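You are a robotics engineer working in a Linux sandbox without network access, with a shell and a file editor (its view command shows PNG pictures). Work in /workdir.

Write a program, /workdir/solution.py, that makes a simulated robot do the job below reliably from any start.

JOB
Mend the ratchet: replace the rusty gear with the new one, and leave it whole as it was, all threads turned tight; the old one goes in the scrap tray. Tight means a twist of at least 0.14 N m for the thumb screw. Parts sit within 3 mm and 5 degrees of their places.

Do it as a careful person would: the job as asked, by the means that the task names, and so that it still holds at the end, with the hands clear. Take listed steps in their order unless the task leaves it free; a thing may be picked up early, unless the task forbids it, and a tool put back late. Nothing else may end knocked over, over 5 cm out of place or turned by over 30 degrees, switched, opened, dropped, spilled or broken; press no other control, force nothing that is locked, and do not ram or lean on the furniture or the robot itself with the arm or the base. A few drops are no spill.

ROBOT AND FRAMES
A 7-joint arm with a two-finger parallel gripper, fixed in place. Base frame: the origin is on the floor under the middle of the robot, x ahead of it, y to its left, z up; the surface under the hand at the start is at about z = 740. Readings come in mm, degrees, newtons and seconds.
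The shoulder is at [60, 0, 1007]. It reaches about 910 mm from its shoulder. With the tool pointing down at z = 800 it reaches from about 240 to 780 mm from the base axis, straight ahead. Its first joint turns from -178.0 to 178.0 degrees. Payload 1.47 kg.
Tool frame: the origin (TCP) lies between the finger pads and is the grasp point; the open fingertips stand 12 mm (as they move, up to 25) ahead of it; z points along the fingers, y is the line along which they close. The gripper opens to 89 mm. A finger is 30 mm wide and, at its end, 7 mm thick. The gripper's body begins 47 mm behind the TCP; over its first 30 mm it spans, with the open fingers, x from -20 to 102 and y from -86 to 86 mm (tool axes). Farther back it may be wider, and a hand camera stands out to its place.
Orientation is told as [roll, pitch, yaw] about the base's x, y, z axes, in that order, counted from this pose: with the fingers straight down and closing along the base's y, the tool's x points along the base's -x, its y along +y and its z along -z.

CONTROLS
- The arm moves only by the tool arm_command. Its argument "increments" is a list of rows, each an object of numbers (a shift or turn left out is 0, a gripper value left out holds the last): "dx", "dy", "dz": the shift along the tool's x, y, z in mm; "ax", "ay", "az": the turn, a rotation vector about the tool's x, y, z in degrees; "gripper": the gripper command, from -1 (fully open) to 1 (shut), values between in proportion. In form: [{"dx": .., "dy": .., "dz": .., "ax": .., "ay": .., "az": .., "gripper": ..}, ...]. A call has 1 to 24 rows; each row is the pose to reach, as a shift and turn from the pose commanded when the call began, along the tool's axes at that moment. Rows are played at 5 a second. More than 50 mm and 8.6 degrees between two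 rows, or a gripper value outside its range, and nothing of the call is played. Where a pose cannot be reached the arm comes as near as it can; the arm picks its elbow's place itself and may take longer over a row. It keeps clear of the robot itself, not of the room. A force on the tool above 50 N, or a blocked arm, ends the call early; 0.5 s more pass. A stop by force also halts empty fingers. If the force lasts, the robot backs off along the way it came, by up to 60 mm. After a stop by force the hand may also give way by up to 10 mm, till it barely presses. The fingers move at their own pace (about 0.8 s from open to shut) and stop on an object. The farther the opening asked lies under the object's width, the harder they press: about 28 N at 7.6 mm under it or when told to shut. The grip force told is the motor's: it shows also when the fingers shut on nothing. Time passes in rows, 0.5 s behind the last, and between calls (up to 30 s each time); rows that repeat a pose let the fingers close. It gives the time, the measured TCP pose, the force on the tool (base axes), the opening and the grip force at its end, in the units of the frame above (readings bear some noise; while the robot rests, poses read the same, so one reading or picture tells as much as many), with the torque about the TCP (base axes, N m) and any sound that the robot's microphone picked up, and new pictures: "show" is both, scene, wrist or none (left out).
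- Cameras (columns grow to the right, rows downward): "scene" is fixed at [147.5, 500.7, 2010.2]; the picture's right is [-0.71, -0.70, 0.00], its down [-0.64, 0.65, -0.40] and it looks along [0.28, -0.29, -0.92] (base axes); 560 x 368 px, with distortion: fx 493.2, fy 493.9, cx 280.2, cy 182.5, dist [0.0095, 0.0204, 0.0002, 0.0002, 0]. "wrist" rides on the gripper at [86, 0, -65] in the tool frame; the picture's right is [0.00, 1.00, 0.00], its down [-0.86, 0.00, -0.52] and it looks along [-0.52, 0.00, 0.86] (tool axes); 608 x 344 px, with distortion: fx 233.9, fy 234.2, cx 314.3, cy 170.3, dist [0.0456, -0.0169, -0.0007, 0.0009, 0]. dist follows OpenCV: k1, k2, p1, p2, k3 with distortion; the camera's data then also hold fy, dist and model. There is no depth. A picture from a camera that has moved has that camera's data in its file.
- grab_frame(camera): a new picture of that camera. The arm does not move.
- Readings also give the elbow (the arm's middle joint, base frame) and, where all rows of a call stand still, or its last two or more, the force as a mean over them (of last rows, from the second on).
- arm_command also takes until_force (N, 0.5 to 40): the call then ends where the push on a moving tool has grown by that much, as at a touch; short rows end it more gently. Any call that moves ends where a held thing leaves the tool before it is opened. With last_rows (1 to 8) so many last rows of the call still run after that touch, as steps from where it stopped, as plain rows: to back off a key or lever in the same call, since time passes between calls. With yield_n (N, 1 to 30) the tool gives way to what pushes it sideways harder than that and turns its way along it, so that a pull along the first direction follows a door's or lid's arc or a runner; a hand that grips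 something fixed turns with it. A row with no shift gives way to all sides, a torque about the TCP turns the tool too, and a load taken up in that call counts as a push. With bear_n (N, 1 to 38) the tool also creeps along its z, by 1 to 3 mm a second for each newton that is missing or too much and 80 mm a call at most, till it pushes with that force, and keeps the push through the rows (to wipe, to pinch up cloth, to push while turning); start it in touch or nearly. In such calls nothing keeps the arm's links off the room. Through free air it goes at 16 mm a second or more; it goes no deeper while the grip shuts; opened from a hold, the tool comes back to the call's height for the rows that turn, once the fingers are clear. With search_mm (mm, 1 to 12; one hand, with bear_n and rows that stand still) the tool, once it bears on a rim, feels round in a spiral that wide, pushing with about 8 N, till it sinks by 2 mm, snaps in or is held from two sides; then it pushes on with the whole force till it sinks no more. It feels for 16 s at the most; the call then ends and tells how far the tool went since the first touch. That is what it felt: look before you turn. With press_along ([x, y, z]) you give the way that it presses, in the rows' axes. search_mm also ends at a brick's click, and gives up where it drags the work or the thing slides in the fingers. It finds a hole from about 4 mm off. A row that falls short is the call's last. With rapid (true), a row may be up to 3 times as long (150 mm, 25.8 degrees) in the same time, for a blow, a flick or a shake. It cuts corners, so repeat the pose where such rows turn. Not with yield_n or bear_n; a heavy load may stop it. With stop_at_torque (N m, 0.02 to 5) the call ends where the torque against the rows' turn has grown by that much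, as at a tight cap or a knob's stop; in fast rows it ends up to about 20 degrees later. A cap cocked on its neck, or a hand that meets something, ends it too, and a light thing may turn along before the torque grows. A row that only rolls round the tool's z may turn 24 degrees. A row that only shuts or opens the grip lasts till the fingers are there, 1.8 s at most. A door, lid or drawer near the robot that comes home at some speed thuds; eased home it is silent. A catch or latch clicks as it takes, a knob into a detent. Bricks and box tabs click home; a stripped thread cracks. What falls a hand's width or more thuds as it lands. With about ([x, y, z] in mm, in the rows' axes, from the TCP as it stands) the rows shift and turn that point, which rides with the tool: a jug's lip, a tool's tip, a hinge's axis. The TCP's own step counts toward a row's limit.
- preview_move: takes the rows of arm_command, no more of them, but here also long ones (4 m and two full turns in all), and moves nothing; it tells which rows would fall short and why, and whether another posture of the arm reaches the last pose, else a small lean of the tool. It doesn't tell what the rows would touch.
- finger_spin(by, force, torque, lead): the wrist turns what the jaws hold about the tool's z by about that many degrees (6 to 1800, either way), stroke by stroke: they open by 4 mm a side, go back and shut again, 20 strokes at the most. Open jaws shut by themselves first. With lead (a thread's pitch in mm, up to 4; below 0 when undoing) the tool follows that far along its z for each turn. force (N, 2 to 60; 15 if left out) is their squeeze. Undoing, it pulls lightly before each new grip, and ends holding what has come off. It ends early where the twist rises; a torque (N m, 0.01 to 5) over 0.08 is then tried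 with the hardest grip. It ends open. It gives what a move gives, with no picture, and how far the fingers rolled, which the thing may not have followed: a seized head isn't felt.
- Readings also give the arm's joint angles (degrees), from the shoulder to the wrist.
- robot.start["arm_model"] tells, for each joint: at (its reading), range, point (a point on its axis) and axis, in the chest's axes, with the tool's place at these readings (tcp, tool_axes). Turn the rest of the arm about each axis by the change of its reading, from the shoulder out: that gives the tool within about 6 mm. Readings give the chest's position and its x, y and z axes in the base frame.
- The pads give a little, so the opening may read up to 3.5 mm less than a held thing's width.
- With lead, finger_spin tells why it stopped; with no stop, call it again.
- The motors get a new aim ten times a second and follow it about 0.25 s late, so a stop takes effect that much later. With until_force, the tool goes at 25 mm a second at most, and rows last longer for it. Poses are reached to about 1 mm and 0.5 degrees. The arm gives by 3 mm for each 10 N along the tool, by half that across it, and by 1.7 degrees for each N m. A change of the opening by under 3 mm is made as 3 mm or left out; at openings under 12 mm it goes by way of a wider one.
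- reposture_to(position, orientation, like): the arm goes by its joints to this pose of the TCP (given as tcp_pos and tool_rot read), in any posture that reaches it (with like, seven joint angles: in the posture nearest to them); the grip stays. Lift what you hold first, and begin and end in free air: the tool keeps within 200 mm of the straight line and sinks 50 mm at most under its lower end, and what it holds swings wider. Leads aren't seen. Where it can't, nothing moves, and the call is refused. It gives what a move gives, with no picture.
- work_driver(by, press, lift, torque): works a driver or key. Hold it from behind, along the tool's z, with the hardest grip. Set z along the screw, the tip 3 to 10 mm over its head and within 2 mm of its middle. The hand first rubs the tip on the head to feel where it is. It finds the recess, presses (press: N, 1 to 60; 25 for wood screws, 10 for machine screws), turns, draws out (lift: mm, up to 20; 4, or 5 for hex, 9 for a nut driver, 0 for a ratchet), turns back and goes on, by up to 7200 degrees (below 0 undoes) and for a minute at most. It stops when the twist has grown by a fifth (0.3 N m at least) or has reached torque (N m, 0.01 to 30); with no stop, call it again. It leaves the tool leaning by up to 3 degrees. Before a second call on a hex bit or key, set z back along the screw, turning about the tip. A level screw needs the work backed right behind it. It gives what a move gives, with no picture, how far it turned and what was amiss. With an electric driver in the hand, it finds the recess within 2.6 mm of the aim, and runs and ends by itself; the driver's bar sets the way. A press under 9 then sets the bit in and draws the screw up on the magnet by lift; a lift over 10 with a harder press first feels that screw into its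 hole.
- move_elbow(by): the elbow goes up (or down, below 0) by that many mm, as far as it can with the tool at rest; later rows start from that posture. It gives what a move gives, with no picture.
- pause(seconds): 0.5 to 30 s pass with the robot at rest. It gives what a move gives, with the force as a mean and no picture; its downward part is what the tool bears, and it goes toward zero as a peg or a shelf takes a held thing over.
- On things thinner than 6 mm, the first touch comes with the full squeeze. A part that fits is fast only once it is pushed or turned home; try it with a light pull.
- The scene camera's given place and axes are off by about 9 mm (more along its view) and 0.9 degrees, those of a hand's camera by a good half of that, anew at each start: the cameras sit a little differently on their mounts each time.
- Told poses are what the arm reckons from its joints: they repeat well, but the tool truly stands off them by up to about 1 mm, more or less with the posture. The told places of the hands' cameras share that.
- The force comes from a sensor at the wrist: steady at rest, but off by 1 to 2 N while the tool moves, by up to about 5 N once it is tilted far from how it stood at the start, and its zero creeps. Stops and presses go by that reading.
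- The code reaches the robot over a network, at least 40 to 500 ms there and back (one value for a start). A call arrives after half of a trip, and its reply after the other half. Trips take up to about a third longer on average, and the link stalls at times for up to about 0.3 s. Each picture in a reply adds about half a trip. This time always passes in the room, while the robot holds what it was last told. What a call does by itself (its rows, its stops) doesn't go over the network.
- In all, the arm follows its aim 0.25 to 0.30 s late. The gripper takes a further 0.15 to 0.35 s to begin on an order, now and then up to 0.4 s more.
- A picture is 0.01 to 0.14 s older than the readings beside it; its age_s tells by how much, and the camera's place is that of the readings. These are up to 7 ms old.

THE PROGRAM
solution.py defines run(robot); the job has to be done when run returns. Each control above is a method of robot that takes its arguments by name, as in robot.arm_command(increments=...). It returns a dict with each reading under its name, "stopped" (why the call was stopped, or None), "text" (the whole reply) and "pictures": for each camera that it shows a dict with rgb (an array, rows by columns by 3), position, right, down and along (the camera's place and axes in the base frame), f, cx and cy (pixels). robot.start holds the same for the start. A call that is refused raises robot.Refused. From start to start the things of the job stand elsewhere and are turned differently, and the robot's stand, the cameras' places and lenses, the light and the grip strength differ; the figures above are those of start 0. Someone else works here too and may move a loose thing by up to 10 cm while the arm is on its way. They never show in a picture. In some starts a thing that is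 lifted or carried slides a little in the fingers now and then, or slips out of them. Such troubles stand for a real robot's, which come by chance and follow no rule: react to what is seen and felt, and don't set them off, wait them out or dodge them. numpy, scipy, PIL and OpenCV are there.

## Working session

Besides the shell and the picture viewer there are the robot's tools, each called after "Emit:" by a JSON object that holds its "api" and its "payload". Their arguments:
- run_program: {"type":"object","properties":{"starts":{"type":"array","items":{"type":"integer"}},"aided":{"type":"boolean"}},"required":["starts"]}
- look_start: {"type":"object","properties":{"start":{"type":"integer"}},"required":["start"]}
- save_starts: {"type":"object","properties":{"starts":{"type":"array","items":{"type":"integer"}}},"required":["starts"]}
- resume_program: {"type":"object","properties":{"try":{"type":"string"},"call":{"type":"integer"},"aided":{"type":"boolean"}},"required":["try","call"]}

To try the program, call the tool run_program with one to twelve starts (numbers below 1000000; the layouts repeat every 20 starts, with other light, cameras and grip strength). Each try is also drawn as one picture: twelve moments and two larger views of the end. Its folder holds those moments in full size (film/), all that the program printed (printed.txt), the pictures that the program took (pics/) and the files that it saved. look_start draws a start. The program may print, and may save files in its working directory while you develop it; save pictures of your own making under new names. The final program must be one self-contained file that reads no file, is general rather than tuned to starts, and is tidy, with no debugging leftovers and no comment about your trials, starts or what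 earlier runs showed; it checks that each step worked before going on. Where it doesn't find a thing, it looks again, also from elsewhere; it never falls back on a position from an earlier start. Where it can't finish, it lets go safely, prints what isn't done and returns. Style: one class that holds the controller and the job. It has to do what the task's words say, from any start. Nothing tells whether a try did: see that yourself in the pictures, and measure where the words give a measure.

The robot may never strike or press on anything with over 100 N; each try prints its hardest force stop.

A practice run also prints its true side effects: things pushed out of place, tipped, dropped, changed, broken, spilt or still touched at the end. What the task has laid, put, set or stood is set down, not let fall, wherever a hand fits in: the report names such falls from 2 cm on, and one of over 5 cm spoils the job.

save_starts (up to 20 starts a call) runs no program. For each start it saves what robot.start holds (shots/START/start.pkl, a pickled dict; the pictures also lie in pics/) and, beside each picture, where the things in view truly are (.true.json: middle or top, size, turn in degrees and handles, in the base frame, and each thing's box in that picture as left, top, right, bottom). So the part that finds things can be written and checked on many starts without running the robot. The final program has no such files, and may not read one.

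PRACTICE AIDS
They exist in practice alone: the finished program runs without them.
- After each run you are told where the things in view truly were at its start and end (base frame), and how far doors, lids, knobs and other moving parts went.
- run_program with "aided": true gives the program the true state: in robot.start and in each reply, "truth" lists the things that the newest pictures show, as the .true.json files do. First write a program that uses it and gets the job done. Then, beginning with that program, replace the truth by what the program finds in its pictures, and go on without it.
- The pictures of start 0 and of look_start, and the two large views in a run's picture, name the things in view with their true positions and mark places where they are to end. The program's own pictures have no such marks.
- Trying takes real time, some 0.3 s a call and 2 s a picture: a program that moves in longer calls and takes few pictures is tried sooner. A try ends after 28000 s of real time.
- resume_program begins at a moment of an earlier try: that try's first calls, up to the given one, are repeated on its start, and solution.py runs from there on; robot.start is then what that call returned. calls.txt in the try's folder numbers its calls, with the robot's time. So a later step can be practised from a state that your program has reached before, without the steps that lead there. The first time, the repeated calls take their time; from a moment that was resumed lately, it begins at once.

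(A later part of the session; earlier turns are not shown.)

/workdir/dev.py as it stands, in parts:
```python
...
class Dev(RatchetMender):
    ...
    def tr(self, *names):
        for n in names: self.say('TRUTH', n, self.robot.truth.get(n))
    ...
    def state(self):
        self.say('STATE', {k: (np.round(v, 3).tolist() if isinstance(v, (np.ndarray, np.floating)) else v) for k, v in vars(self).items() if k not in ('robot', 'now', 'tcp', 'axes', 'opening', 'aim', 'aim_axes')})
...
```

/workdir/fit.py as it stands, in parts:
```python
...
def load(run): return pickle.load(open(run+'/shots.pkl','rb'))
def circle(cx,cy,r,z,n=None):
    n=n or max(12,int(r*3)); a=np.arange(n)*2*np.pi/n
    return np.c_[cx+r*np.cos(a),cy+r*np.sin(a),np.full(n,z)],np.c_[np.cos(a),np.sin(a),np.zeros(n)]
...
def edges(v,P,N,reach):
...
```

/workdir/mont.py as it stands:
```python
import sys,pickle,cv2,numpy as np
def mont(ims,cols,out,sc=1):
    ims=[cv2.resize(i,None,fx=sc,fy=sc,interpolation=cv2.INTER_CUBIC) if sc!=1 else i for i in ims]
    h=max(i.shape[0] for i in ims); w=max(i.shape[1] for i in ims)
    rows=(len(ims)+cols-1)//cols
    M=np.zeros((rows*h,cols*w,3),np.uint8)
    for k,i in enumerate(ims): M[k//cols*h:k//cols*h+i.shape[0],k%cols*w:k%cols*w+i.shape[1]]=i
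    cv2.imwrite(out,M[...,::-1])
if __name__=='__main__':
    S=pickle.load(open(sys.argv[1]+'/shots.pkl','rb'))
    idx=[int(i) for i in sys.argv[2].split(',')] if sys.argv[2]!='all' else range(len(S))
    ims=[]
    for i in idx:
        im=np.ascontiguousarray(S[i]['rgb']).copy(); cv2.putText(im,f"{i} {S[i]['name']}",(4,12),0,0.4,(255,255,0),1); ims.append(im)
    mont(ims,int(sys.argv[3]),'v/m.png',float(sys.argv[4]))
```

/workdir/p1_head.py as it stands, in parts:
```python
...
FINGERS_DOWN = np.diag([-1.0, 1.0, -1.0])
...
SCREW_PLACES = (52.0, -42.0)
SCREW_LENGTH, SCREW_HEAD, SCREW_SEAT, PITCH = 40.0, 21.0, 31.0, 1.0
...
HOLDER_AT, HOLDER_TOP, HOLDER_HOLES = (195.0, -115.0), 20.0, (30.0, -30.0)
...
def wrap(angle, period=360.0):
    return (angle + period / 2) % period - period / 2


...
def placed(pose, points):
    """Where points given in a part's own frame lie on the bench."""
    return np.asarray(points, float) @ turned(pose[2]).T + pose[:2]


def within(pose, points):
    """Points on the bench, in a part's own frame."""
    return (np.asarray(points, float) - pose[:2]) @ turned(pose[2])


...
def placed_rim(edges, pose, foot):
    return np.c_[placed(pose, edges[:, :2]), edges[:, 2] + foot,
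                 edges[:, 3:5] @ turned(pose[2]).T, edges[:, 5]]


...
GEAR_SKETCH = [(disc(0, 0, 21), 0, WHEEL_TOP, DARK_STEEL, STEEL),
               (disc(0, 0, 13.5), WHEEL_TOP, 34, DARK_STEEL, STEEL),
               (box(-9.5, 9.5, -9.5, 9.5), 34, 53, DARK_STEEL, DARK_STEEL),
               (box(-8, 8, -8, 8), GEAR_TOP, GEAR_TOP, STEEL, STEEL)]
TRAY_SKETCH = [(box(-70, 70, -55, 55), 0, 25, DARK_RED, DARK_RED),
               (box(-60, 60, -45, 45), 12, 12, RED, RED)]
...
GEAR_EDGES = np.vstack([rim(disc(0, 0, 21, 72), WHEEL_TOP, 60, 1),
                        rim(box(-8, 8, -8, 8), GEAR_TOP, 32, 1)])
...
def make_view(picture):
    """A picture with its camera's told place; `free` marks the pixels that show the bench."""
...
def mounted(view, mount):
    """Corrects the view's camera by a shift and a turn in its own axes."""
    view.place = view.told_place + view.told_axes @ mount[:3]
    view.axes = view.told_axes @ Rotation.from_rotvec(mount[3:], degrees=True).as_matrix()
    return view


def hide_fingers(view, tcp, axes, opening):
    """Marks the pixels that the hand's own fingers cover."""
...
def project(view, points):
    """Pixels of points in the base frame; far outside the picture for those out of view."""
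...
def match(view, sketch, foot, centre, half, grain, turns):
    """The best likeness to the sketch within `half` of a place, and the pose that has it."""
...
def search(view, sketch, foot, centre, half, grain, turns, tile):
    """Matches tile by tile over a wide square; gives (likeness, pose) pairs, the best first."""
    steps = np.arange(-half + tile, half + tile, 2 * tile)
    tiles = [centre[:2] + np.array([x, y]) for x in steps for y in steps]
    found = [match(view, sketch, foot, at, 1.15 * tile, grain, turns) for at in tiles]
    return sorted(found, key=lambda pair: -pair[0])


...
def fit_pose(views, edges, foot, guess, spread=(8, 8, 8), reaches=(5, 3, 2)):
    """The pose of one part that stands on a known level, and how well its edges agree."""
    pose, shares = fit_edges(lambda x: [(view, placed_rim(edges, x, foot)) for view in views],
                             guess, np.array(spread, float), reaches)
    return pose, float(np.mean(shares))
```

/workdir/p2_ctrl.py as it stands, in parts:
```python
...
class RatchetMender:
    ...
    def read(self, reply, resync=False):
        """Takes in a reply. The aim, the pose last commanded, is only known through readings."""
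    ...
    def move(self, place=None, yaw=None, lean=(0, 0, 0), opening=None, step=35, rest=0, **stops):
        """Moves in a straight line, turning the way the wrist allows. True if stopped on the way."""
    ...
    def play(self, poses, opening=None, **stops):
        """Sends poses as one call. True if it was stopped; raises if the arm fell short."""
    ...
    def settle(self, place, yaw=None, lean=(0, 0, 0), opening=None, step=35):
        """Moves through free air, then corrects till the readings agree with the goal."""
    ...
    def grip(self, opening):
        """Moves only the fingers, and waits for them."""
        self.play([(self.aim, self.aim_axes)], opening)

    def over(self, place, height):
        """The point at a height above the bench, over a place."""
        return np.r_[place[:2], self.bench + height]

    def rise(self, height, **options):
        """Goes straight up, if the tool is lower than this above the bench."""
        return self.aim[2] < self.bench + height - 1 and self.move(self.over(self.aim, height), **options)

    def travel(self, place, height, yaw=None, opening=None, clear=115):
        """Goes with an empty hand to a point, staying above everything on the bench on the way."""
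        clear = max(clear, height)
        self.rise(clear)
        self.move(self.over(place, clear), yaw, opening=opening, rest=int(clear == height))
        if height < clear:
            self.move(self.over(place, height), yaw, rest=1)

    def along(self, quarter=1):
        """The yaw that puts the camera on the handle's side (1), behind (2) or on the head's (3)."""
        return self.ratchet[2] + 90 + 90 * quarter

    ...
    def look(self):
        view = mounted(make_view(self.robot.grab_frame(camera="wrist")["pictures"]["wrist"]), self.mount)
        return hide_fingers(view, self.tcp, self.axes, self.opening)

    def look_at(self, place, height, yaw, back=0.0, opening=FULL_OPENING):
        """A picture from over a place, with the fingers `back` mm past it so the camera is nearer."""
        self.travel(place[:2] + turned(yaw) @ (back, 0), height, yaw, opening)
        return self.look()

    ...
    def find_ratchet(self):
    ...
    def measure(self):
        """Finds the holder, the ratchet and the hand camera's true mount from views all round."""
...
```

```bash
cd /workdir && ls runs | tr '\n' ' ' && python3 mont.py runs/007_start2 all 3 1 && cat runs/007_start2/log.txt | cut -c1-260 | tail -40
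```

```text
002_start0 003_start0 004_start0 005_start0 005_start1 005_start11 005_start12 005_start15 005_start16 005_start19 005_start4 005_start5 005_start6 005_start8 005_start9 006_start0 007_start10 007_start13 007_start2 007_start3     #1 reposture_to 0 {'position': [np.float64(429.9559306091181), np.float64(-6.156113550544996), np.float64(1050.0)], 'orientation': [0, 0, np.float64(90.0)], 'like': [np.float64(-0.8203055229149668), -10, 0, 115, 0, 75, np.float64(89.17969447708504)]} t8.3 
    #2 arm_command 1 {} t9.3 [430.3, -6.2, 1049.9] [-0.1, -0.1, 90.0] F[0.0, 0.1, 0.0] T0.01 w88.8/0.0 j0.7,88.7 (2s) mean force: [-0.06, -0.01, 0.01]
    #3 arm_command 8 {} t11.7 [593.2, -139.5, 1030.0] [0.0, -0.1, 90.0] F[0.0, 0.1, -0.3] T-0.01 w88.8/0.1 j-7.1,74.0 (3s)
[4] find 0.65 0.89 [679.5  48.5 270. ] [ 562.5 -152.5  270. ]
    #5 arm_command 6 {} t14.2 [587.9, -133.0, 855.3] [0.2, 0.3, 89.9] F[0.3, 0.0, 0.5] T0.0 w88.8/0.1 j-6.9,74.1 (3s)
    #6 arm_command 2 {} t15.4 [586.5, -133.4, 840.0] [0.0, -0.1, 90.0] F[0.2, -0.1, 0.0] T-0.01 w88.8/0.1 j-6.7,73.3 (3s)
    #8 arm_command 1 {} t16.7 [587.0, -133.1, 855.0] [0.0, -0.1, 90.0] F[0.0, 0.0, -0.2] T-0.01 w88.8/0.1 j-6.8,73.5 (2s)
    #9 arm_command 12 {} t19.9 [543.0, -196.6, 855.1] [0.2, 0.2, -179.7] F[0.4, -0.1, -0.1] T0.0 w88.8/0.0 j2.9,-21.6 (5s)
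    #10 arm_command 2 {} t21.1 [542.1, -197.8, 840.0] [0.1, -0.1, -179.9] F[0.1, 0.1, 0.1] T0.0 w88.8/0.1 j2.7,-21.5 (3s)
    #12 arm_command 1 {} t22.5 [541.8, -197.8, 855.1] [0.1, -0.1, -179.9] F[0.2, 0.2, 0.0] T0.01 w88.8/0.1 j2.7,-21.6 (2s)
    #13 arm_command 12 {} t25.7 [587.4, -173.0, 854.9] [-0.1, 0.0, -90.0] F[-0.3, 0.2, -0.1] T0.0 w88.8/0.1 j16.2,-102.5 (4s)
    #14 arm_command 2 {} t26.9 [587.7, -172.2, 839.7] [-0.1, 0.0, -90.2] F[0.3, 0.1, 0.0] T0.0 w88.8/0.0 j15.9,-101.9 (2s)
    #16 arm_command 2 {} t28.5 [587.8, -172.2, 875.2] [-0.1, 0.0, -90.2] F[0.1, -0.1, -0.4] T0.01 w88.8/0.1 j16.5,-102.8 (2s)
    #17 arm_command 7 {} t30.8 [654.6, 3.6, 875.4] [-0.1, 0.0, -90.2] F[-0.2, 0.1, -0.2] T0.01 w88.8/0.0 j19.7,-82.3 (3s)
    #19 arm_command 13 {} t34.6 [664.8, 58.4, 860.5] [-0.1, 0.2, -179.8] F[0.1, 0.0, 0.0] T0.01 w88.8/0.0 j4.4,7.0 (4s)
    #21 arm_command 1 {} t36.1 [664.4, 58.4, 875.6] [-0.1, 0.2, -179.7] F[0.4, 0.2, 0.4] T0.01 w88.8/0.0 j4.5,6.8 (2s)
    #22 arm_command 13 {} t39.5 [654.4, 73.4, 875.4] [-0.2, -0.2, 89.9] F[0.2, -0.1, -0.2] T0.01 w88.8/0.1 j-9.1,93.7 (4s)
[23]   match 0.75 [ 561.3 -150.1  270. ]
[23]   match 0.85 [ 561.3 -153.7  270. ]
[23]   match 0.74 [ 566.1 -157.3  270. ]
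[23]   match 0.56 [683.1  34.1 270. ]
[23]   match 0.65 [675.9  37.7 270. ]
[23]   match 0.59 [676.98  44.99 268.  ]
[23] measure [ 564.26 -152.77  270.1   680.01   39.87  269.34   -2.81   -3.16   -2.57    0.23    0.11   -0.17] [ 565.09 -154.75  270.04  679.92   40.27  270.01   -2.61   -3.66    6.72    0.24    0.1    -0.16] [1.   1.   1.   0.81 0.57 0.83]
    #24 arm_command 8 {} t43.5 [564.8, -184.8, 855.5] [0.0, 0.0, 90.0] F[0.2, 0.1, 0.1] T0.01 w0.0/18.6 j-16.7,64.6 (5s)
    #25 arm_command 3 {} t44.9 [565.5, -184.5, 806.7] [0.1, -0.1, 90.0] F[0.0, -0.2, 0.2] T0.01 w0.0/18.1 j-15.6,63.2 (3s)
    #26 arm_command 17 {'until_force': 3} t47.9 [565.4, -184.7, 785.4] [0.1, -0.1, 90.0] F[0.0, 0.1, 0.4] T0.01 w0.0/18.4 j-15.0,62.5 (7s) stopped in row 11: the force on the tool changed by as much as was asked; the commanded pose now lies on the row's line, 
    #27 arm_command 1 {} t49.7 [564.7, -185.4, 803.8] [0.1, 0.0, 90.0] F[0.3, 0.2, -0.1] T0.01 w0.0/19.2 j-15.7,63.0 (3s)
[28] measured [ 565.1  -154.75  270.04  679.92   40.27  270.01   -2.6    -3.18    5.88    0.23    0.1    -0.16] 741.0
[29] TRUTH rusty gear [([680.0, 40.0, 786.0], -90.0, 0)]
[29] TRUTH new gear [([469.0, 134.0, 767.0], -24.0, 0)]
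    #30 arm_command 8 {} t53.0 [564.1, -184.2, 1080.1] [0.0, 0.1, 90.0] F[0.2, -0.2, -0.4] T0.01 w0.0/18.8 j-18.5,67.3 (4s)
    #31 arm_command 8 {} t55.5 [619.8, 20.8, 1080.6] [0.1, 0.1, 89.9] F[0.0, 0.0, 0.0] T0.0 w88.8/0.1 j-10.0,90.4 (3s)
    #33 arm_command 6 {} t58.0 [619.9, 160.3, 1040.5] [-0.2, 0.2, 90.0] F[0.1, 0.0, 0.0] T0.01 w88.8/0.1 j-5.3,104.9 (4s)
[34] STATE {'mount': [-2.598, -3.184, 5.883, 0.228, 0.1, -0.161], 'bench': 741.0, 'ratchet': [679.919, 40.27, 270.011], 'holder': [565.095, -154.749, 270.039], 'gear': None, 'tray': None, 'cover': None}
```

View /workdir/v/m.png

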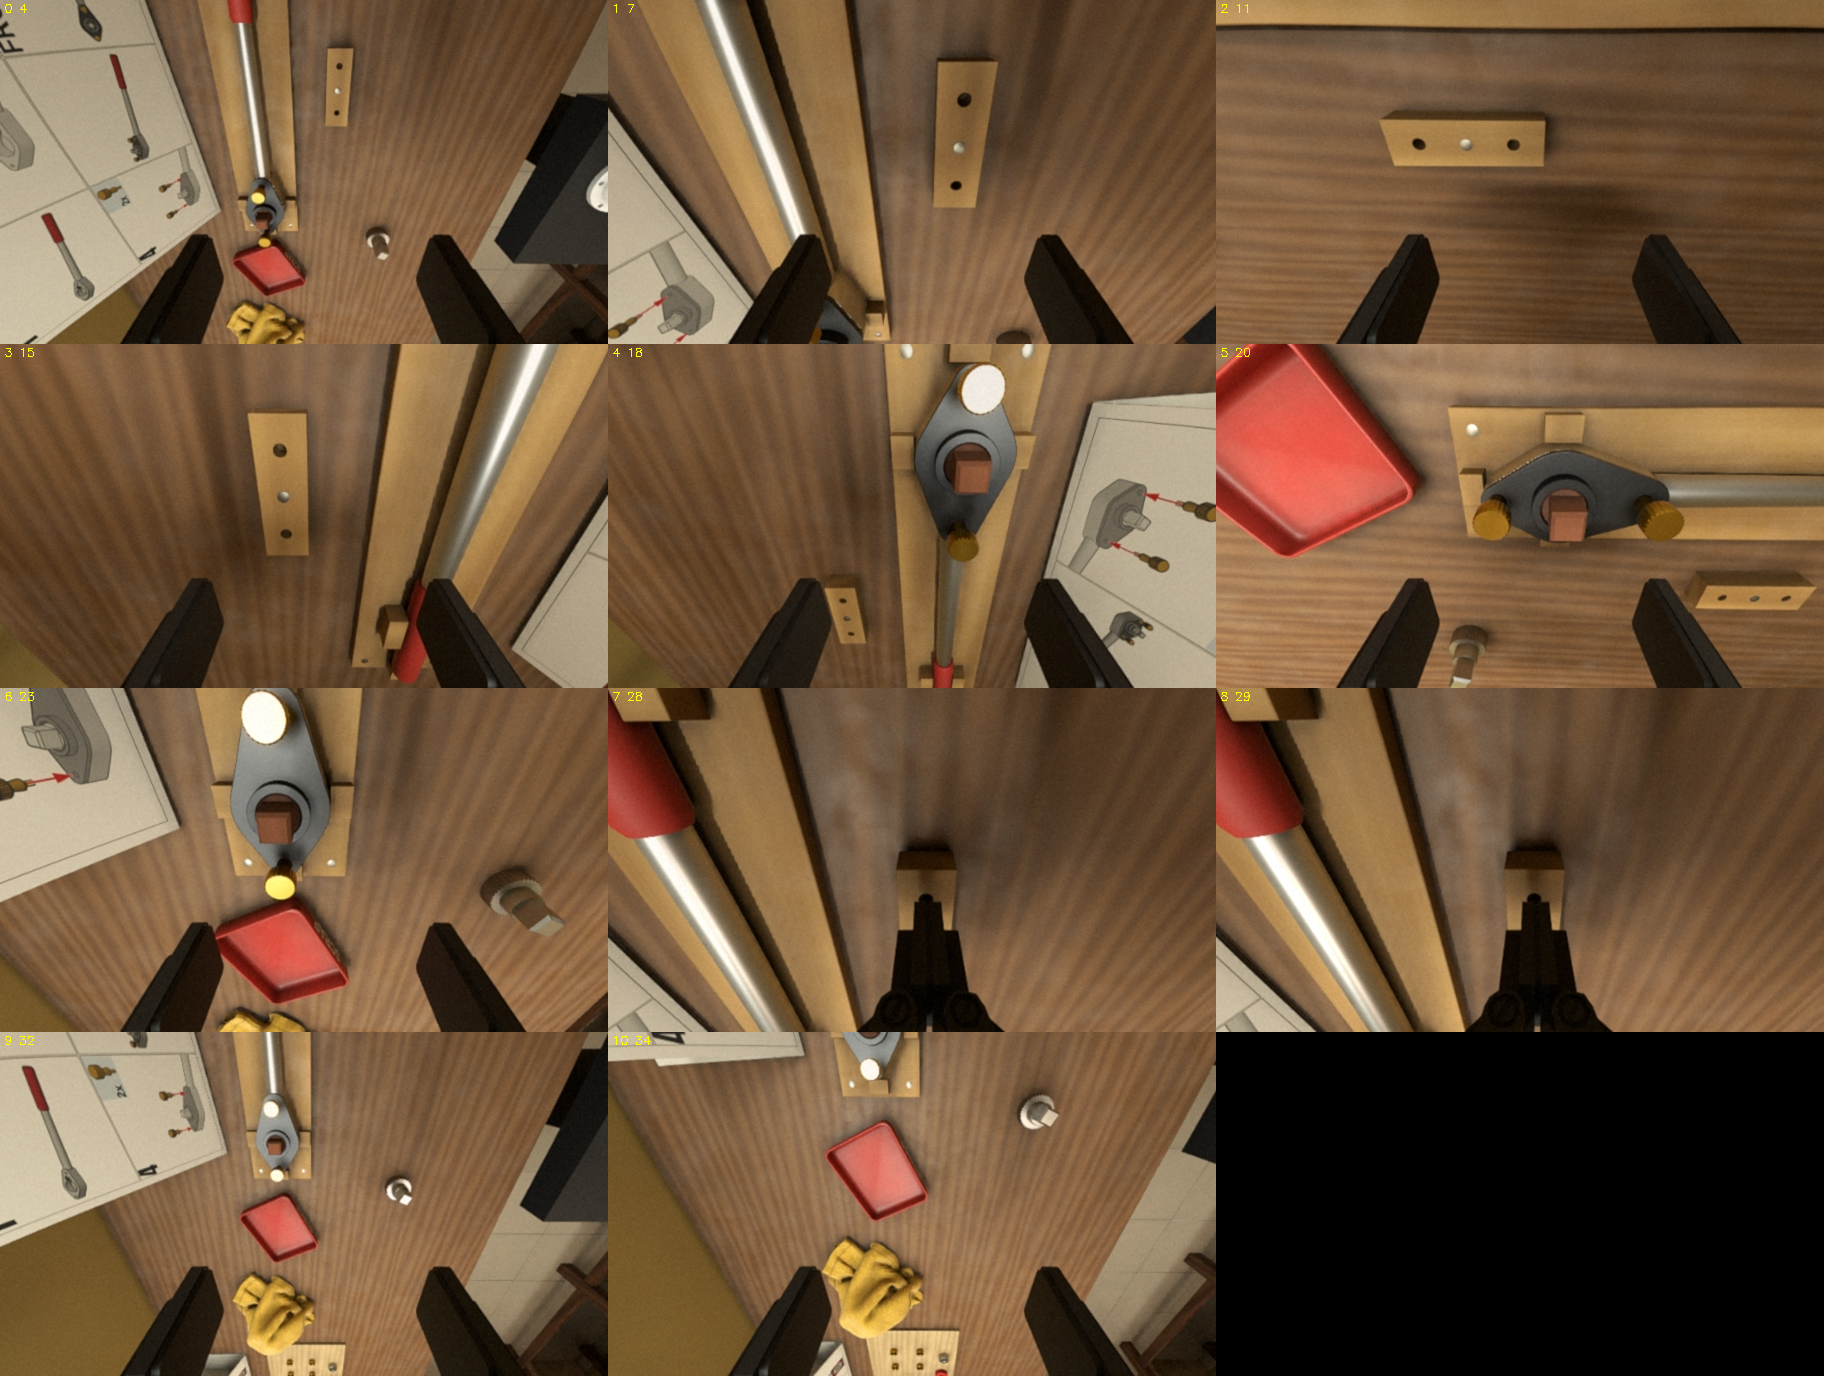

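View /workdir/start0/pics/000_scene.png

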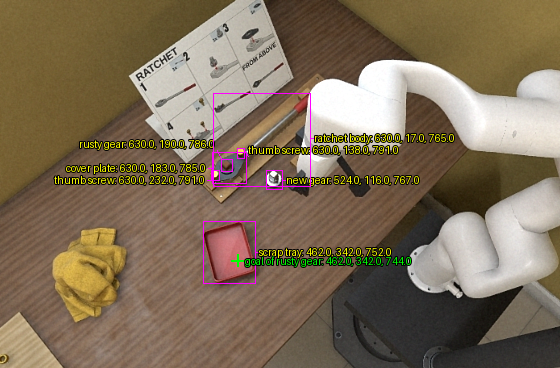

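```bash
cd /workdir && cat > t3.py <<'EOF'
from p1_head import *
import pickle,glob,time
np.set_printoptions(precision=1,suppress=True,linewidth=200)
def tru(d,n):
    for t in d['truth'] or []:
        if t['name']==n and 'centre' in t: return np.r_[t['centre'][:2],t.get('yaw',0)]
for r in sorted(glob.glob('runs/007_*')):
    S=pickle.load(open(r+'/shots.pkl','rb'))
    for d in S[-2:]:
        v=hide_fingers(mounted(make_view(d),d['mount']),d['tcp'],d['axes'],d['w'])
        c=placed(d['ratchet'],(-80,-60))
        for n,sk,grain,turns in (('new gear',GEAR_SKETCH,2.5,[0,30,60]),('scrap tray',TRAY_SKETCH,4,np.arange(0,180,10))):
            t0=time.time(); F=search(v,sk,740,c,360,grain,turns,45 if n=='new gear' else 90); tp=tru(d,n)
            if tp is None: print(r,n,'notruth',F[0]); continue
            good=[f for f in F if np.linalg.norm(f[1][:2]-tp[:2])<30]; bad=[f for f in F if np.linalg.norm(f[1][:2]-tp[:2])>=30]
            print(r,n,f'{good[0][0]:.2f}' if good else None,good[0][1]-tp if good else None,f'other {bad[0][0]:.2f}',within(d['ratchet'],bad[0][1][:2]),f'{time.time()-t0:.1f}s')
EOF
python3 t3.py; python3 - <<'EOF'
import pickle
S=pickle.load(open('/workdir/runs/005_start0/shots.pkl','rb'))
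print([ (i,s['name']) for i,s in enumerate(S)]); print(S[-1].keys()); print(S[-1]['truth'])
print(pickle.load(open('/workdir/mounts2.pkl','rb')))
EOF
```

```text
runs/007_start10 new gear 0.80 [-1.1 -0.8 77. ] other 0.50 [36.2  1. ] 0.3s
runs/007_start10 scrap tray 0.77 [ -0.7  -0.6 176. ] other 0.29 [-384.5 -430.8] 0.6s
runs/007_start10 new gear 0.76 [ -3.5  -1.  107. ] other 0.48 [-28.4   7. ] 0.3s
runs/007_start10 scrap tray 0.76 [ -0.7  -0.6 176. ] other 0.36 [-132.8   -8.3] 0.5s
runs/007_start13 new gear 0.66 [ -1.2  -3.4 147. ] other 0.48 [34.2  4.5] 0.3s
runs/007_start13 scrap tray 0.70 [ 1.9 -1.4 -2. ] other 0.34 [-157.6   -3.1] 0.6s
runs/007_start13 new gear 0.74 [  1.3  -2.  147. ] other 0.49 [-31.    7.7] 0.3s
runs/007_start13 scrap tray 0.67 [ 1.9 -1.4 -2. ] other 0.33 [ 42.8 226. ] 0.5s
runs/007_start2 new gear 0.79 [ 0.3  0.7 84. ] other 0.50 [32.8  1.9] 0.3s
runs/007_start2 scrap tray 0.82 [ -1.7  -0.8 184. ] other 0.30 [-391.5 -426.7] 0.6s
runs/007_start2 new gear 0.70 [ 0.3  0.7 84. ] other 0.48 [-31.3   8. ] 0.3s
runs/007_start2 scrap tray 0.76 [ -1.7  -0.8 184. ] other 0.26 [-136.6   42.1] 0.5s
runs/007_start3 new gear 0.86 [ 0.5 -2.  12. ] other 0.51 [33.2  1.3] 0.3s
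runs/007_start3 scrap tray 0.81 [ -5.   -1.3 180. ] other 0.30 [-379.7 -433.1] 0.6s
runs/007_start3 new gear 0.86 [ 0.5 -2.  12. ] other 0.48 [-31.4   7.7] 0.3s
runs/007_start3 scrap tray 0.75 [ -1.   -1.3 180. ] other 0.28 [-328.1 -349.1] 0.5s
[(0, 'survey'), (1, 'scene'), (2, 'survey2'), (3, 'holder'), (4, 'holder'), (5, 'holder'), (6, 'holder'), (7, 'holder'), (8, 'head'), (9, 'head'), (10, 'head'), (11, 'head'), (12, 'head'), (13, 'head'), (14, 'gear'), (15, 'gear'), (16, 'gear')]
dict_keys(['position', 'right', 'down', 'along', 'f', 'cx', 'cy', 'fy', 'dist', 'model', 'age_s', 'rgb', 'name', 'tcp', 'rot', 'w', 'truth'])
[{'name': 'new gear', 'centre': [497.0, 164.0, 768.0], 'size': [44.0, 44.0, 55.0], 'yaw': 3.0, 'tilt': 0, 'foot_top_z': [740.0, 795.0]}, {'name': 'cover plate', 'centre': [630.0, 183.0, 785.0], 'size': [121.0, 66.0, 15.0], 'yaw': -90.0, 'tilt': 0, 'foot_top_z': [778.0, 793.0]}, {'name': 'thumb screw', 'centre': [630.0, 232.0, 791.0], 'size': [21.0, 21.0, 40.0], 'yaw': -90.0, 'tilt': 0, 'foot_top_z': [771.0, 811.0]}, {'name': 'thumb screw', 'centre': [630.0, 138.0, 791.0], 'size': [21.0, 21.0, 40.0], 'yaw': -90.0, 'tilt': 0, 'foot_top_z': [771.0, 811.0]}, {'name': 'rusty gear', 'centre': [630.0, 190.0, 786.0], 'size': [44.0, 44.0, 55.0], 'yaw': -90.0, 'tilt': 0, 'foot_top_z': [759.0, 814.0]}, {'name': 'scrap tray', 'top': [462.0, 342.0, 744.0], 'size': [134.0, 104.0], 'yaw': 152.0}, {'name': 'ratchet body', 'centre': [630.0, 17.0, 765.0], 'size': [453.0, 66.0, 26.0], 'yaw': -90.0, 'tilt': 0, 'foot_top_z': [752.0, 778.0]}, {'name': 'scrap tray', 'centre': [462.0, 342.0, 752.0], 'size': [140.0, 110.0, 25.0], 'yaw': 152.0, 'tilt': 0, 'foot_top_z': [740.0, 765.0]}, {'name': 'ratchet leaflet', 'centre': [826.0, 39.0, 873.0], 'size': [420.0, 193.0, 265.0], 'yaw':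 -92.0, 'tilt': 0, 'foot_top_z': [740.0, 1005.0]}]
{'runs/005_start0': array([ 1.73131564, -0.70614872, -1.17551554,  0.29653234,  0.66108278,
        0.39536976]), 'runs/005_start1': array([ 4.61911746,  5.40787722, -2.87291605, -0.22013971, -0.32334079,
       -0.05338411]), 'runs/005_start11': array([-3.97792799,  1.23015787, -0.50982761, -0.18645791,  0.33771107,
        0.46936406]), 'runs/005_start12': array([-3.18342776, -0.778354  , -6.28761251,  0.2100064 ,  0.31950659,
        0.39060755]), 'runs/005_start15': array([ 3.63134099, -0.90107944,  9.27978363,  0.01168846,  0.0892828 ,
        0.16681502]), 'runs/005_start16': array([-0.21557362,  3.20518254, -4.09051286, -0.28998976,  0.30362037,
       -0.53765373]), 'runs/005_start19': array([-3.59010862,  3.67056224, -2.5649253 ,  0.04239242, -0.38784545,
       -0.35865915]), 'runs/005_start4': array([ 3.15896290e+00,  5.07434408e+00, -1.30757616e+01, -2.83182010e-01,
        3.11865534e-01, -8.20558922e-03]), 'runs/005_start5': array([ 1.86325542,  1.52278969,  4.69128076, -0.16839293, -0.01174402,
       -0.16518636]), 'runs/005_start6': array([ 7.06207264, -3.85582402, -5.21385791, -0.85517403, -0.09865812,
        0.04611484]), 'runs/005_start8': array([ 1.97496768,  1.08735786, -6.85769818,  0.47084362,  0.34339936,
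       -0.03293647]), 'runs/005_start9': array([  4.4538835 ,   1.23351778, -10.3703435 ,  -0.31156764,
         0.25512835,   0.12882503])}
```

```bash
cd /workdir && cat > t4.py <<'EOF'
from p1_head import *
from mont import mont
import pickle,glob,time
np.set_printoptions(precision=1,suppress=True,linewidth=200)
M=pickle.load(open('mounts2.pkl','rb'))
def tru(d,n):
    for t in d['truth'] or []:
        if t['name']==n and 'centre' in t: return np.r_[t['centre'][:2],t.get('yaw',0)]
def overlay(v,edges,half=50,sc=3):
    px=project(v,edges[:,:3]); c=np.round(px.mean(0)).astype(int)
    im=cv2.copyMakeBorder(v.rgb,200,200,200,200,cv2.BORDER_CONSTANT)[c[1]-half+200:c[1]+half+200,c[0]-half+200:c[0]+half+200]
    im=cv2.resize(im,None,fx=sc,fy=sc,interpolation=cv2.INTER_CUBIC)
    for p in (px-c+half+.5)*sc-.5: cv2.circle(im,tuple(np.round(p).astype(int)),0,(0,255,0),-1)
    return im
if __name__=='__main__':
  ims=[]
  for r in sorted(M):
    S=pickle.load(open(r+'/shots.pkl','rb'))
    for d in S[-3:]:
        ax=Rotation.from_euler('xyz',d['rot'],degrees=True).as_matrix()@FINGERS_DOWN
        v=hide_fingers(mounted(make_view(d),M[r]),np.array(d['tcp']),ax,d['w']); tp=tru(d,'new gear')
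        if tp is None: continue
        s,p=match(v,GEAR_SKETCH,740,tp[:2]+(7,-5),40,1.2,np.arange(0,90,7.5))
        q,sh=fit_pose([v],GEAR_EDGES,740,p,(8,8,15))
        e=p-tp;e[2]=wrap(e[2],90);e2=q-tp;e2[2]=wrap(e2[2],90)
        print(r,f'{s:.2f}',e,f'{sh:.2f}',e2,'cam',v.place-np.r_[tp[:2],740])
        ims.append(overlay(v,placed_rim(GEAR_EDGES,q,740),50,2))
  mont(ims,9,'v/m.png')
EOF
python3 t4.py
```

```text
runs/005_start0 0.83 [ 1.8 -0.6 -5. ] 0.71 [ 0.9 -1.1 -1.8] cam [ -1.6 -27.7 224.5]
runs/005_start0 0.76 [ 1.8 -0.6 -5. ] 0.55 [ 0.9 -0.5  1.1] cam [ -1.9 -27.  175.1]
runs/005_start0 0.77 [ 0.6 -1.8 -3. ] 0.82 [ 0.3 -1.3 -0.9] cam [  25.3 -135.4  174.5]
runs/005_start1 0.81 [ 1.3 -0.1  5. ] 0.79 [-0.1  0.3  3.8] cam [ -4.3 -23.9 228.9]
runs/005_start1 0.77 [ 1.3 -0.1  5. ] 0.60 [-0.2  0.4  3.5] cam [ -4.3 -23.3 178.8]
runs/005_start1 0.82 [0.1 0.2 5. ] 0.73 [-0.1  0.3  0.5] cam [ -3.9 -83.4 179.6]
runs/005_start11 0.82 [ 0.5 -0.3  3. ] 0.87 [-0.4  0.1  2.6] cam [  3.4 -25.7 225.5]
runs/005_start11 0.75 [ 0.5 -0.3  3. ] 0.54 [-0.3 -0.1  3. ] cam [  4.1 -26.  175.9]
runs/005_start11 0.83 [ 0.5 -0.3  3. ] 0.72 [-0.6 -0.5  0.8] cam [  3.5 -86.1 176.1]
runs/005_start12 0.87 [ 0.5 -0.3  4. ] 0.89 [ 0.1 -0.3  2.7] cam [  2.9 -30.2 229.8]
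runs/005_start12 0.82 [ 0.4 -0.4 -3.5] 0.66 [ 0.2 -0.1 -3.4] cam [  2.5 -30.6 180.3]
runs/005_start12 0.82 [ 0.5 -0.3  4. ] 0.70 [ 0.3 -0.   0.6] cam [  3.3 -90.2 180.2]
runs/005_start15 0.83 [0.6 0.5 3. ] 0.79 [0.2 0.7 2.7] cam [ -3.4 -21.9 217. ]
runs/005_start15 0.80 [0.6 0.5 3. ] 0.57 [-0.1  0.8  4.2] cam [ -3.4 -21.7 167.4]
runs/005_start15 0.81 [0.6 0.5 3. ] 0.67 [-0.2  0.8  0.8] cam [ -3.3 -82.  166.7]
runs/005_start16 0.91 [ 0.1  0.2 -3. ] 0.79 [ 0.1 -0.  -2.2] cam [ -0.4 -24.9 230.9]
runs/005_start16 0.85 [ 1.3 -0.1 -3. ] 0.60 [ 0.1  0.3 -0.8] cam [ -0.1 -25.3 180.7]
runs/005_start16 0.83 [ 0.1  0.2 -3. ] 0.74 [-0.1  0.  -0.5] cam [ -0.5 -85.5 180.8]
runs/005_start19 0.75 [ 1.1  0.5 -2.5] 0.89 [ 0.4  0.9 -2.4] cam [-14.8 -19.8 228. ]
runs/005_start19 0.71 [ 2.1 -0.2 -2.5] 0.63 [ 0.8  1.  -3.9] cam [-14.3 -19.9 178.4]
runs/005_start19 0.81 [ 1.1  0.5 -2.5] 0.78 [ 0.7  0.9 -1.8] cam [-56.5 -61.9 178.4]
runs/005_start4 0.90 [ 0.4 -0.1 -0.5] 0.72 [ 0.4 -0.2  0. ] cam [ -4.1 -28.5 238.6]
runs/005_start4 0.85 [ 1.5 -0.5 -0.5] 0.63 [ 0.5 -0.   2.1] cam [ -3.4 -28.3 189.2]
runs/005_start4 0.82 [ 0.4 -0.1 -0.5] 0.74 [ 0.4 -0.1  0.2] cam [ -3.7 -88.3 188.5]
runs/005_start5 0.82 [ 0.2 -0.5  4. ] 0.82 [-0.5 -0.   3.1] cam [ -2.3 -22.4 221.3]
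runs/005_start5 0.77 [  1.2  -0.5 -11. ] 0.59 [-0.3  0.2 -3.9] cam [ -2.  -22.4 171.7]
runs/005_start5 0.86 [ 0.2 -0.5  4. ] 0.62 [-0.6 -0.1  0.5] cam [ -1.8 -82.9 171.3]
runs/005_start6 0.88 [ 0.2 -0.5  4. ] 0.75 [-0.2 -0.6  3.5] cam [ -7.1 -32.2 227.9]
runs/005_start6 0.84 [ 1.1 -1.3  4. ] 0.60 [-0.3 -0.4  3.6] cam [ -7.5 -32.2 177.6]
runs/005_start6 0.87 [ 0.6 -1.3 -3.5] 0.68 [-0.2 -0.8 -1. ] cam [ -7.8 -91.9 177.9]
runs/005_start8 0.87 [ 0.5 -0.3 -8. ] 0.88 [ 0.5 -0.3 -2.7] cam [ -1.4 -29.  233. ]
runs/005_start8 0.83 [ 1.5 -0.5 -0.5] 0.66 [ 0.7 -0.3  0.1] cam [ -1.7 -29.1 182.5]
runs/005_start8 0.83 [ 1.5 -0.5 -0.5] 0.73 [ 0.6 -0.  -0. ] cam [ -1.4 -88.5 182.5]
runs/005_start9 0.77 [ 0.7 -0.2  7.5] 0.84 [ 0.5 -0.2  2.7] cam [ -5.2 -31.3 233.9]
runs/005_start9 0.75 [1.8 0.2 7.5] 0.64 [ 1.  -0.1  2.7] cam [ -4.6 -31.2 183. ]
runs/005_start9 0.77 [ 1.1 -0.1 -7.5] 0.72 [ 0.4 -0.  -1.1] cam [ -4.8 -90.5 183.4]
```

View /workdir/v/m.png

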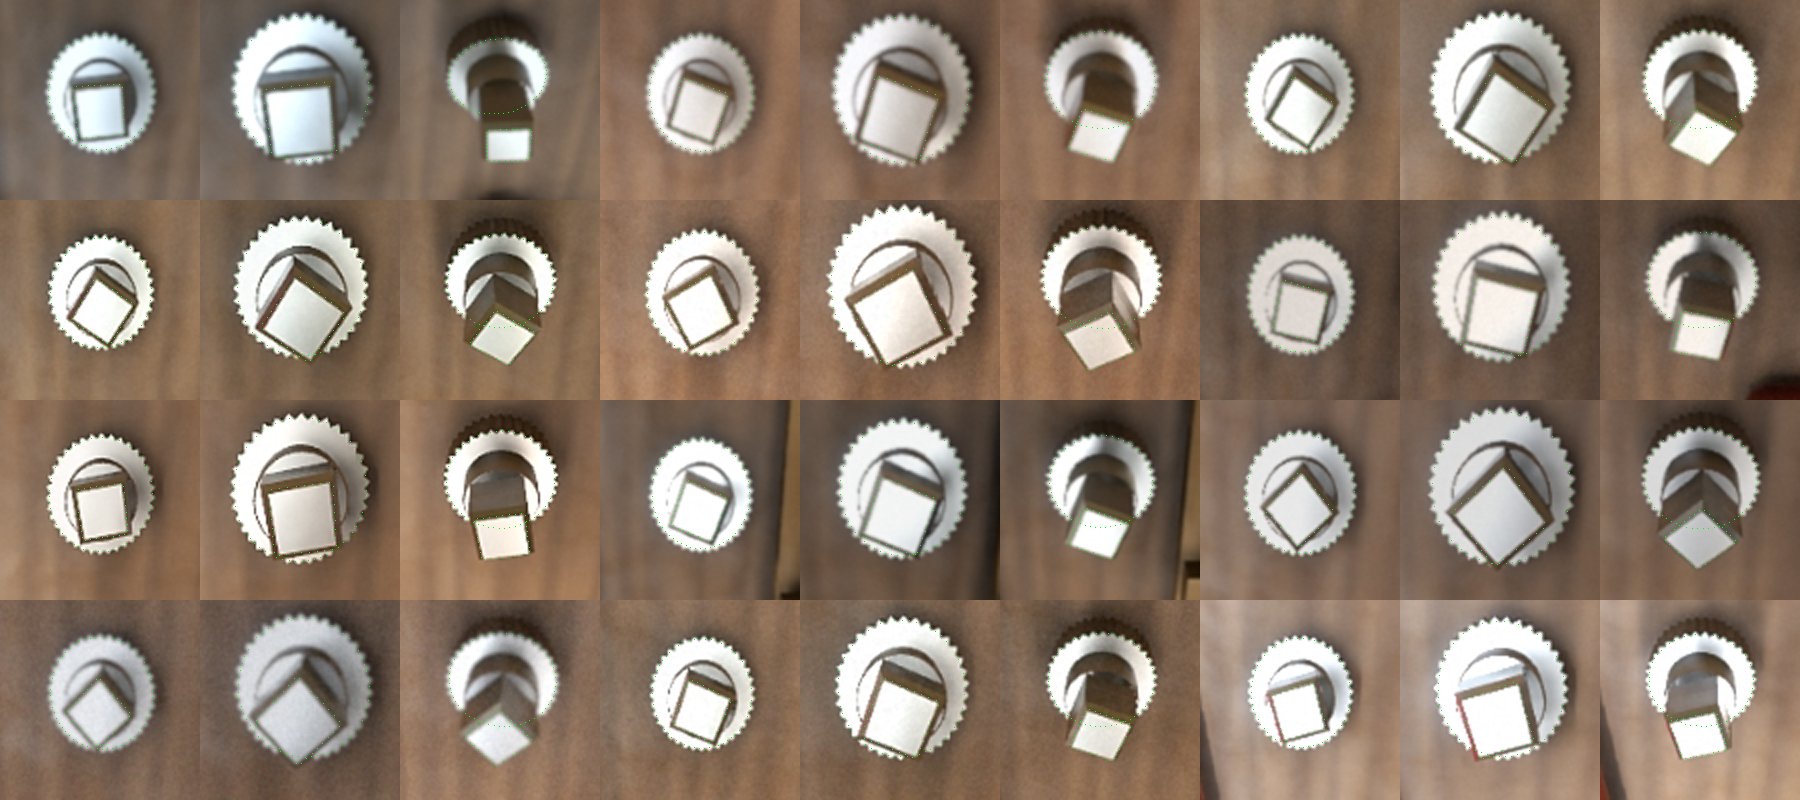

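```bash
cd /workdir && cat > x.py <<'EOF'
def lower(m,height,force=4,step=2.0):
    return m.move(m.over(m.aim,height),step=step,until_force=force)
def experiment(m):
    m.find_ratchet(); m.measure(); m.state()
    for u,hole in zip(SCREW_PLACES,HOLDER_HOLES):
        place=placed(m.ratchet,(u,0)); top=SCREW_SEAT+SCREW_LENGTH
        m.travel(place,top+38,m.along(),opening=36)
        m.settle(m.over(place,top+11.5)); m.look('at screw')
        for _ in range(3):
            r=m.read(m.robot.finger_spin(by=-1800,force=15,lead=-PITCH),resync=True)
            if 'come off' in (r['stopped'] or ''): break
        m.look('off'); m.tr('thumb screw','cover plate','ratchet body')
        m.move(m.over(m.aim,135),step=10); m.look('lifted')
        place=placed(m.holder,(hole,0))
        m.move(m.over(place,135),m.along(),step=25); m.look('over holder')
        m.settle(m.over(place,HOLDER_TOP+51+6)); m.look('near hole'); m.tr('thumb screw')
        lower(m,HOLDER_TOP+51-18); m.look('lowered'); m.tr('thumb screw')
        if m.tcp[2]-m.bench>HOLDER_TOP+51-6:
            m.play([(m.aim,m.aim_axes)]*3,bear_n=8,search_mm=4); m.look('searched'); m.tr('thumb screw')
        m.grip(36); m.rise(115); m.look('parked'); m.tr('thumb screw')
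    m.state()
    for q,shift,h in ((1,(-25,0),115),(1,(-60,0),115)):
        m.look_at(placed(m.ratchet,shift),h,m.along(q))
    m.travel(m.ratchet,105,m.along(),opening=56)
    m.settle(m.over(m.ratchet,69)); m.look('at cover'); m.grip(0); m.look('cover gripped'); m.tr('cover plate','ratchet body','rusty gear')
    m.move(m.over(m.aim,85),step=3,until_force=10); m.look('cover up'); m.tr('cover plate','ratchet body','rusty gear')
    m.move(m.over(m.aim,125),step=8); m.look('cover lifted'); m.tr('cover plate','ratchet body','rusty gear')
    spot=placed(m.ratchet,(190,-190))
    m.move(m.over(spot,125),step=25); m.look('cover carried')
    m.move(m.over(spot,40),step=20); lower(m,25); m.look('cover down'); m.tr('cover plate')
    m.grip(56); m.rise(115)
    m.look_at(spot,115,m.along(),back=60); m.tr('cover plate')
    for q,shift,h in ((1,(-70,0),115),(1,(-20,0),115),(2,(0,-70),115)):
        m.look_at(placed(m.ratchet,shift),h,m.along(q))
    m.travel(m.ratchet,110,m.along(),opening=36)
    m.settle(m.over(m.ratchet,82)); m.grip(0); m.look('gear gripped'); m.tr('rusty gear','ratchet body')
    m.move(m.over(m.aim,105),step=3,until_force=10); m.look('gear up'); m.tr('rusty gear','ratchet body')
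    m.move(m.over(m.aim,125),step=8); m.look('gear lifted')
    spot=placed(m.ratchet,(310,-150))
    m.move(m.over(spot,125),step=25); m.move(m.over(spot,72),step=20); lower(m,55); m.look('gear down'); m.tr('rusty gear')
    m.grip(36); m.rise(115)
    for q,shift,h in ((1,(-70,0),115),(1,(-70,0),70),(1,(-20,0),70),(2,(0,-70),70),(3,(70,0),70)):
        m.look_at(placed(m.ratchet,shift),h,m.along(q))
EOF
cat p1_head.py p2_ctrl.py dev.py x.py > solution.py
```

```text
(no output)
```

Emit:
{"api": "run_program", "payload": {"starts": [2,3,13], "aided": true}}

```text
start 2: the program ran to its end; ended at 566 s after 137 calls; force stops 0; side effects: none; picture: runs/008_start2/film.png
truly, at the start (base frame, mm): new gear middle [469.0, 134.0, 767.0], turned -24.0 degrees; cover plate middle [680.0, 33.0, 785.0], turned -90.0 degrees; thumb screw middle [680.0, 82.0, 791.0], turned -90.0 degrees; thumb screw middle [680.0, -12.0, 791.0], turned -90.0 degrees; rusty gear middle [680.0, 40.0, 786.0], turned -90.0 degrees; scrap tray top [692.0, 228.0, 744.0], turned -64.0 degrees; ratchet body middle [680.0, -133.0, 765.0], turned -90.0 degrees
truly, at the end (base frame, mm): new gear middle [469.0, 134.0, 767.0], turned -24.0 degrees; cover plate middle [492.0, -159.0, 747.0], turned -90.0 degrees; thumb screw middle [566.0, -186.0, 768.0], turned 90.0 degrees; rusty gear middle [531.0, -271.0, 768.0], turned -90.0 degrees; scrap tray top [692.0, 228.0, 744.0], turned -64.0 degrees; ratchet body middle [680.0, -133.0, 765.0], turned -90.0 degrees; ratchet leaflet middle [884.0, -133.0, 873.0], turned -86.0 degrees; scrap tray middle [692.0, 228.0, 752.0], turned -64.0 degrees

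start 3: the program ran to its end; ended at 530 s after 137 calls; force stops 0; side effects: none; picture: runs/008_start3/film.png
truly, at the start (base frame, mm): new gear middle [504.0, 154.0, 767.0], turned 48.0 degrees; cover plate middle [630.0, 83.0, 785.0], turned -90.0 degrees; thumb screw middle [630.0, 132.0, 791.0], turned -90.0 degrees; thumb screw middle [630.0, 38.0, 791.0], turned -90.0 degrees; rusty gear middle [630.0, 90.0, 786.0], turned -90.0 degrees; scrap tray top [680.0, 290.0, 744.0], turned -90.0 degrees; ratchet body middle [630.0, -83.0, 765.0], turned -90.0 degrees
truly, at the end (base frame, mm): new gear middle [504.0, 154.0, 767.0], turned 48.0 degrees; cover plate middle [441.0, -107.0, 747.0], turned -90.0 degrees; thumb screw middle [515.0, -135.0, 768.0], turned 87.0 degrees; rusty gear middle [481.0, -221.0, 768.0], turned -90.0 degrees; scrap tray top [680.0, 290.0, 744.0], turned -90.0 degrees; ratchet body middle [630.0, -83.0, 765.0], turned -90.0 degrees; ratchet leaflet middle [875.0, -40.0, 873.0], turned -88.0 degrees; scrap tray middle [680.0, 290.0, 752.0], turned -90.0 degrees

start 13: the program ran to its end; ended at 524 s after 143 calls; force stops 0; side effects: none; picture: runs/008_start13/film.png
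truly, at the start (base frame, mm): new gear middle [485.0, 332.0, 767.0], turned -117.0 degrees; cover plate middle [630.0, 83.0, 785.0], turned -90.0 degrees; thumb screw middle [630.0, 132.0, 791.0], turned -90.0 degrees; thumb screw middle [630.0, 38.0, 791.0], turned -90.0 degrees; rusty gear middle [630.0, 90.0, 786.0], turned -90.0 degrees; scrap tray top [658.0, 250.0, 744.0], turned 72.0 degrees; ratchet body middle [630.0, -83.0, 765.0], turned -90.0 degrees
truly, at the end (base frame, mm): new gear middle [485.0, 332.0, 767.0], turned -117.0 degrees; cover plate middle [441.0, -107.0, 747.0], turned -90.0 degrees; thumb screw middle [515.0, -75.0, 768.0], turned 88.0 degrees; thumb screw middle [516.0, -135.0, 768.0], turned 87.0 degrees; rusty gear middle [481.0, -220.0, 768.0], turned -90.0 degrees; scrap tray top [658.0, 250.0, 744.0], turned 72.0 degrees; ratchet body middle [630.0, -83.0, 765.0], turned -90.0 degrees; ratchet leaflet middle [869.0, 0.0, 873.0], turned -86.0 degrees; scrap tray middle [658.0, 250.0, 752.0], turned 72.0 degrees
```

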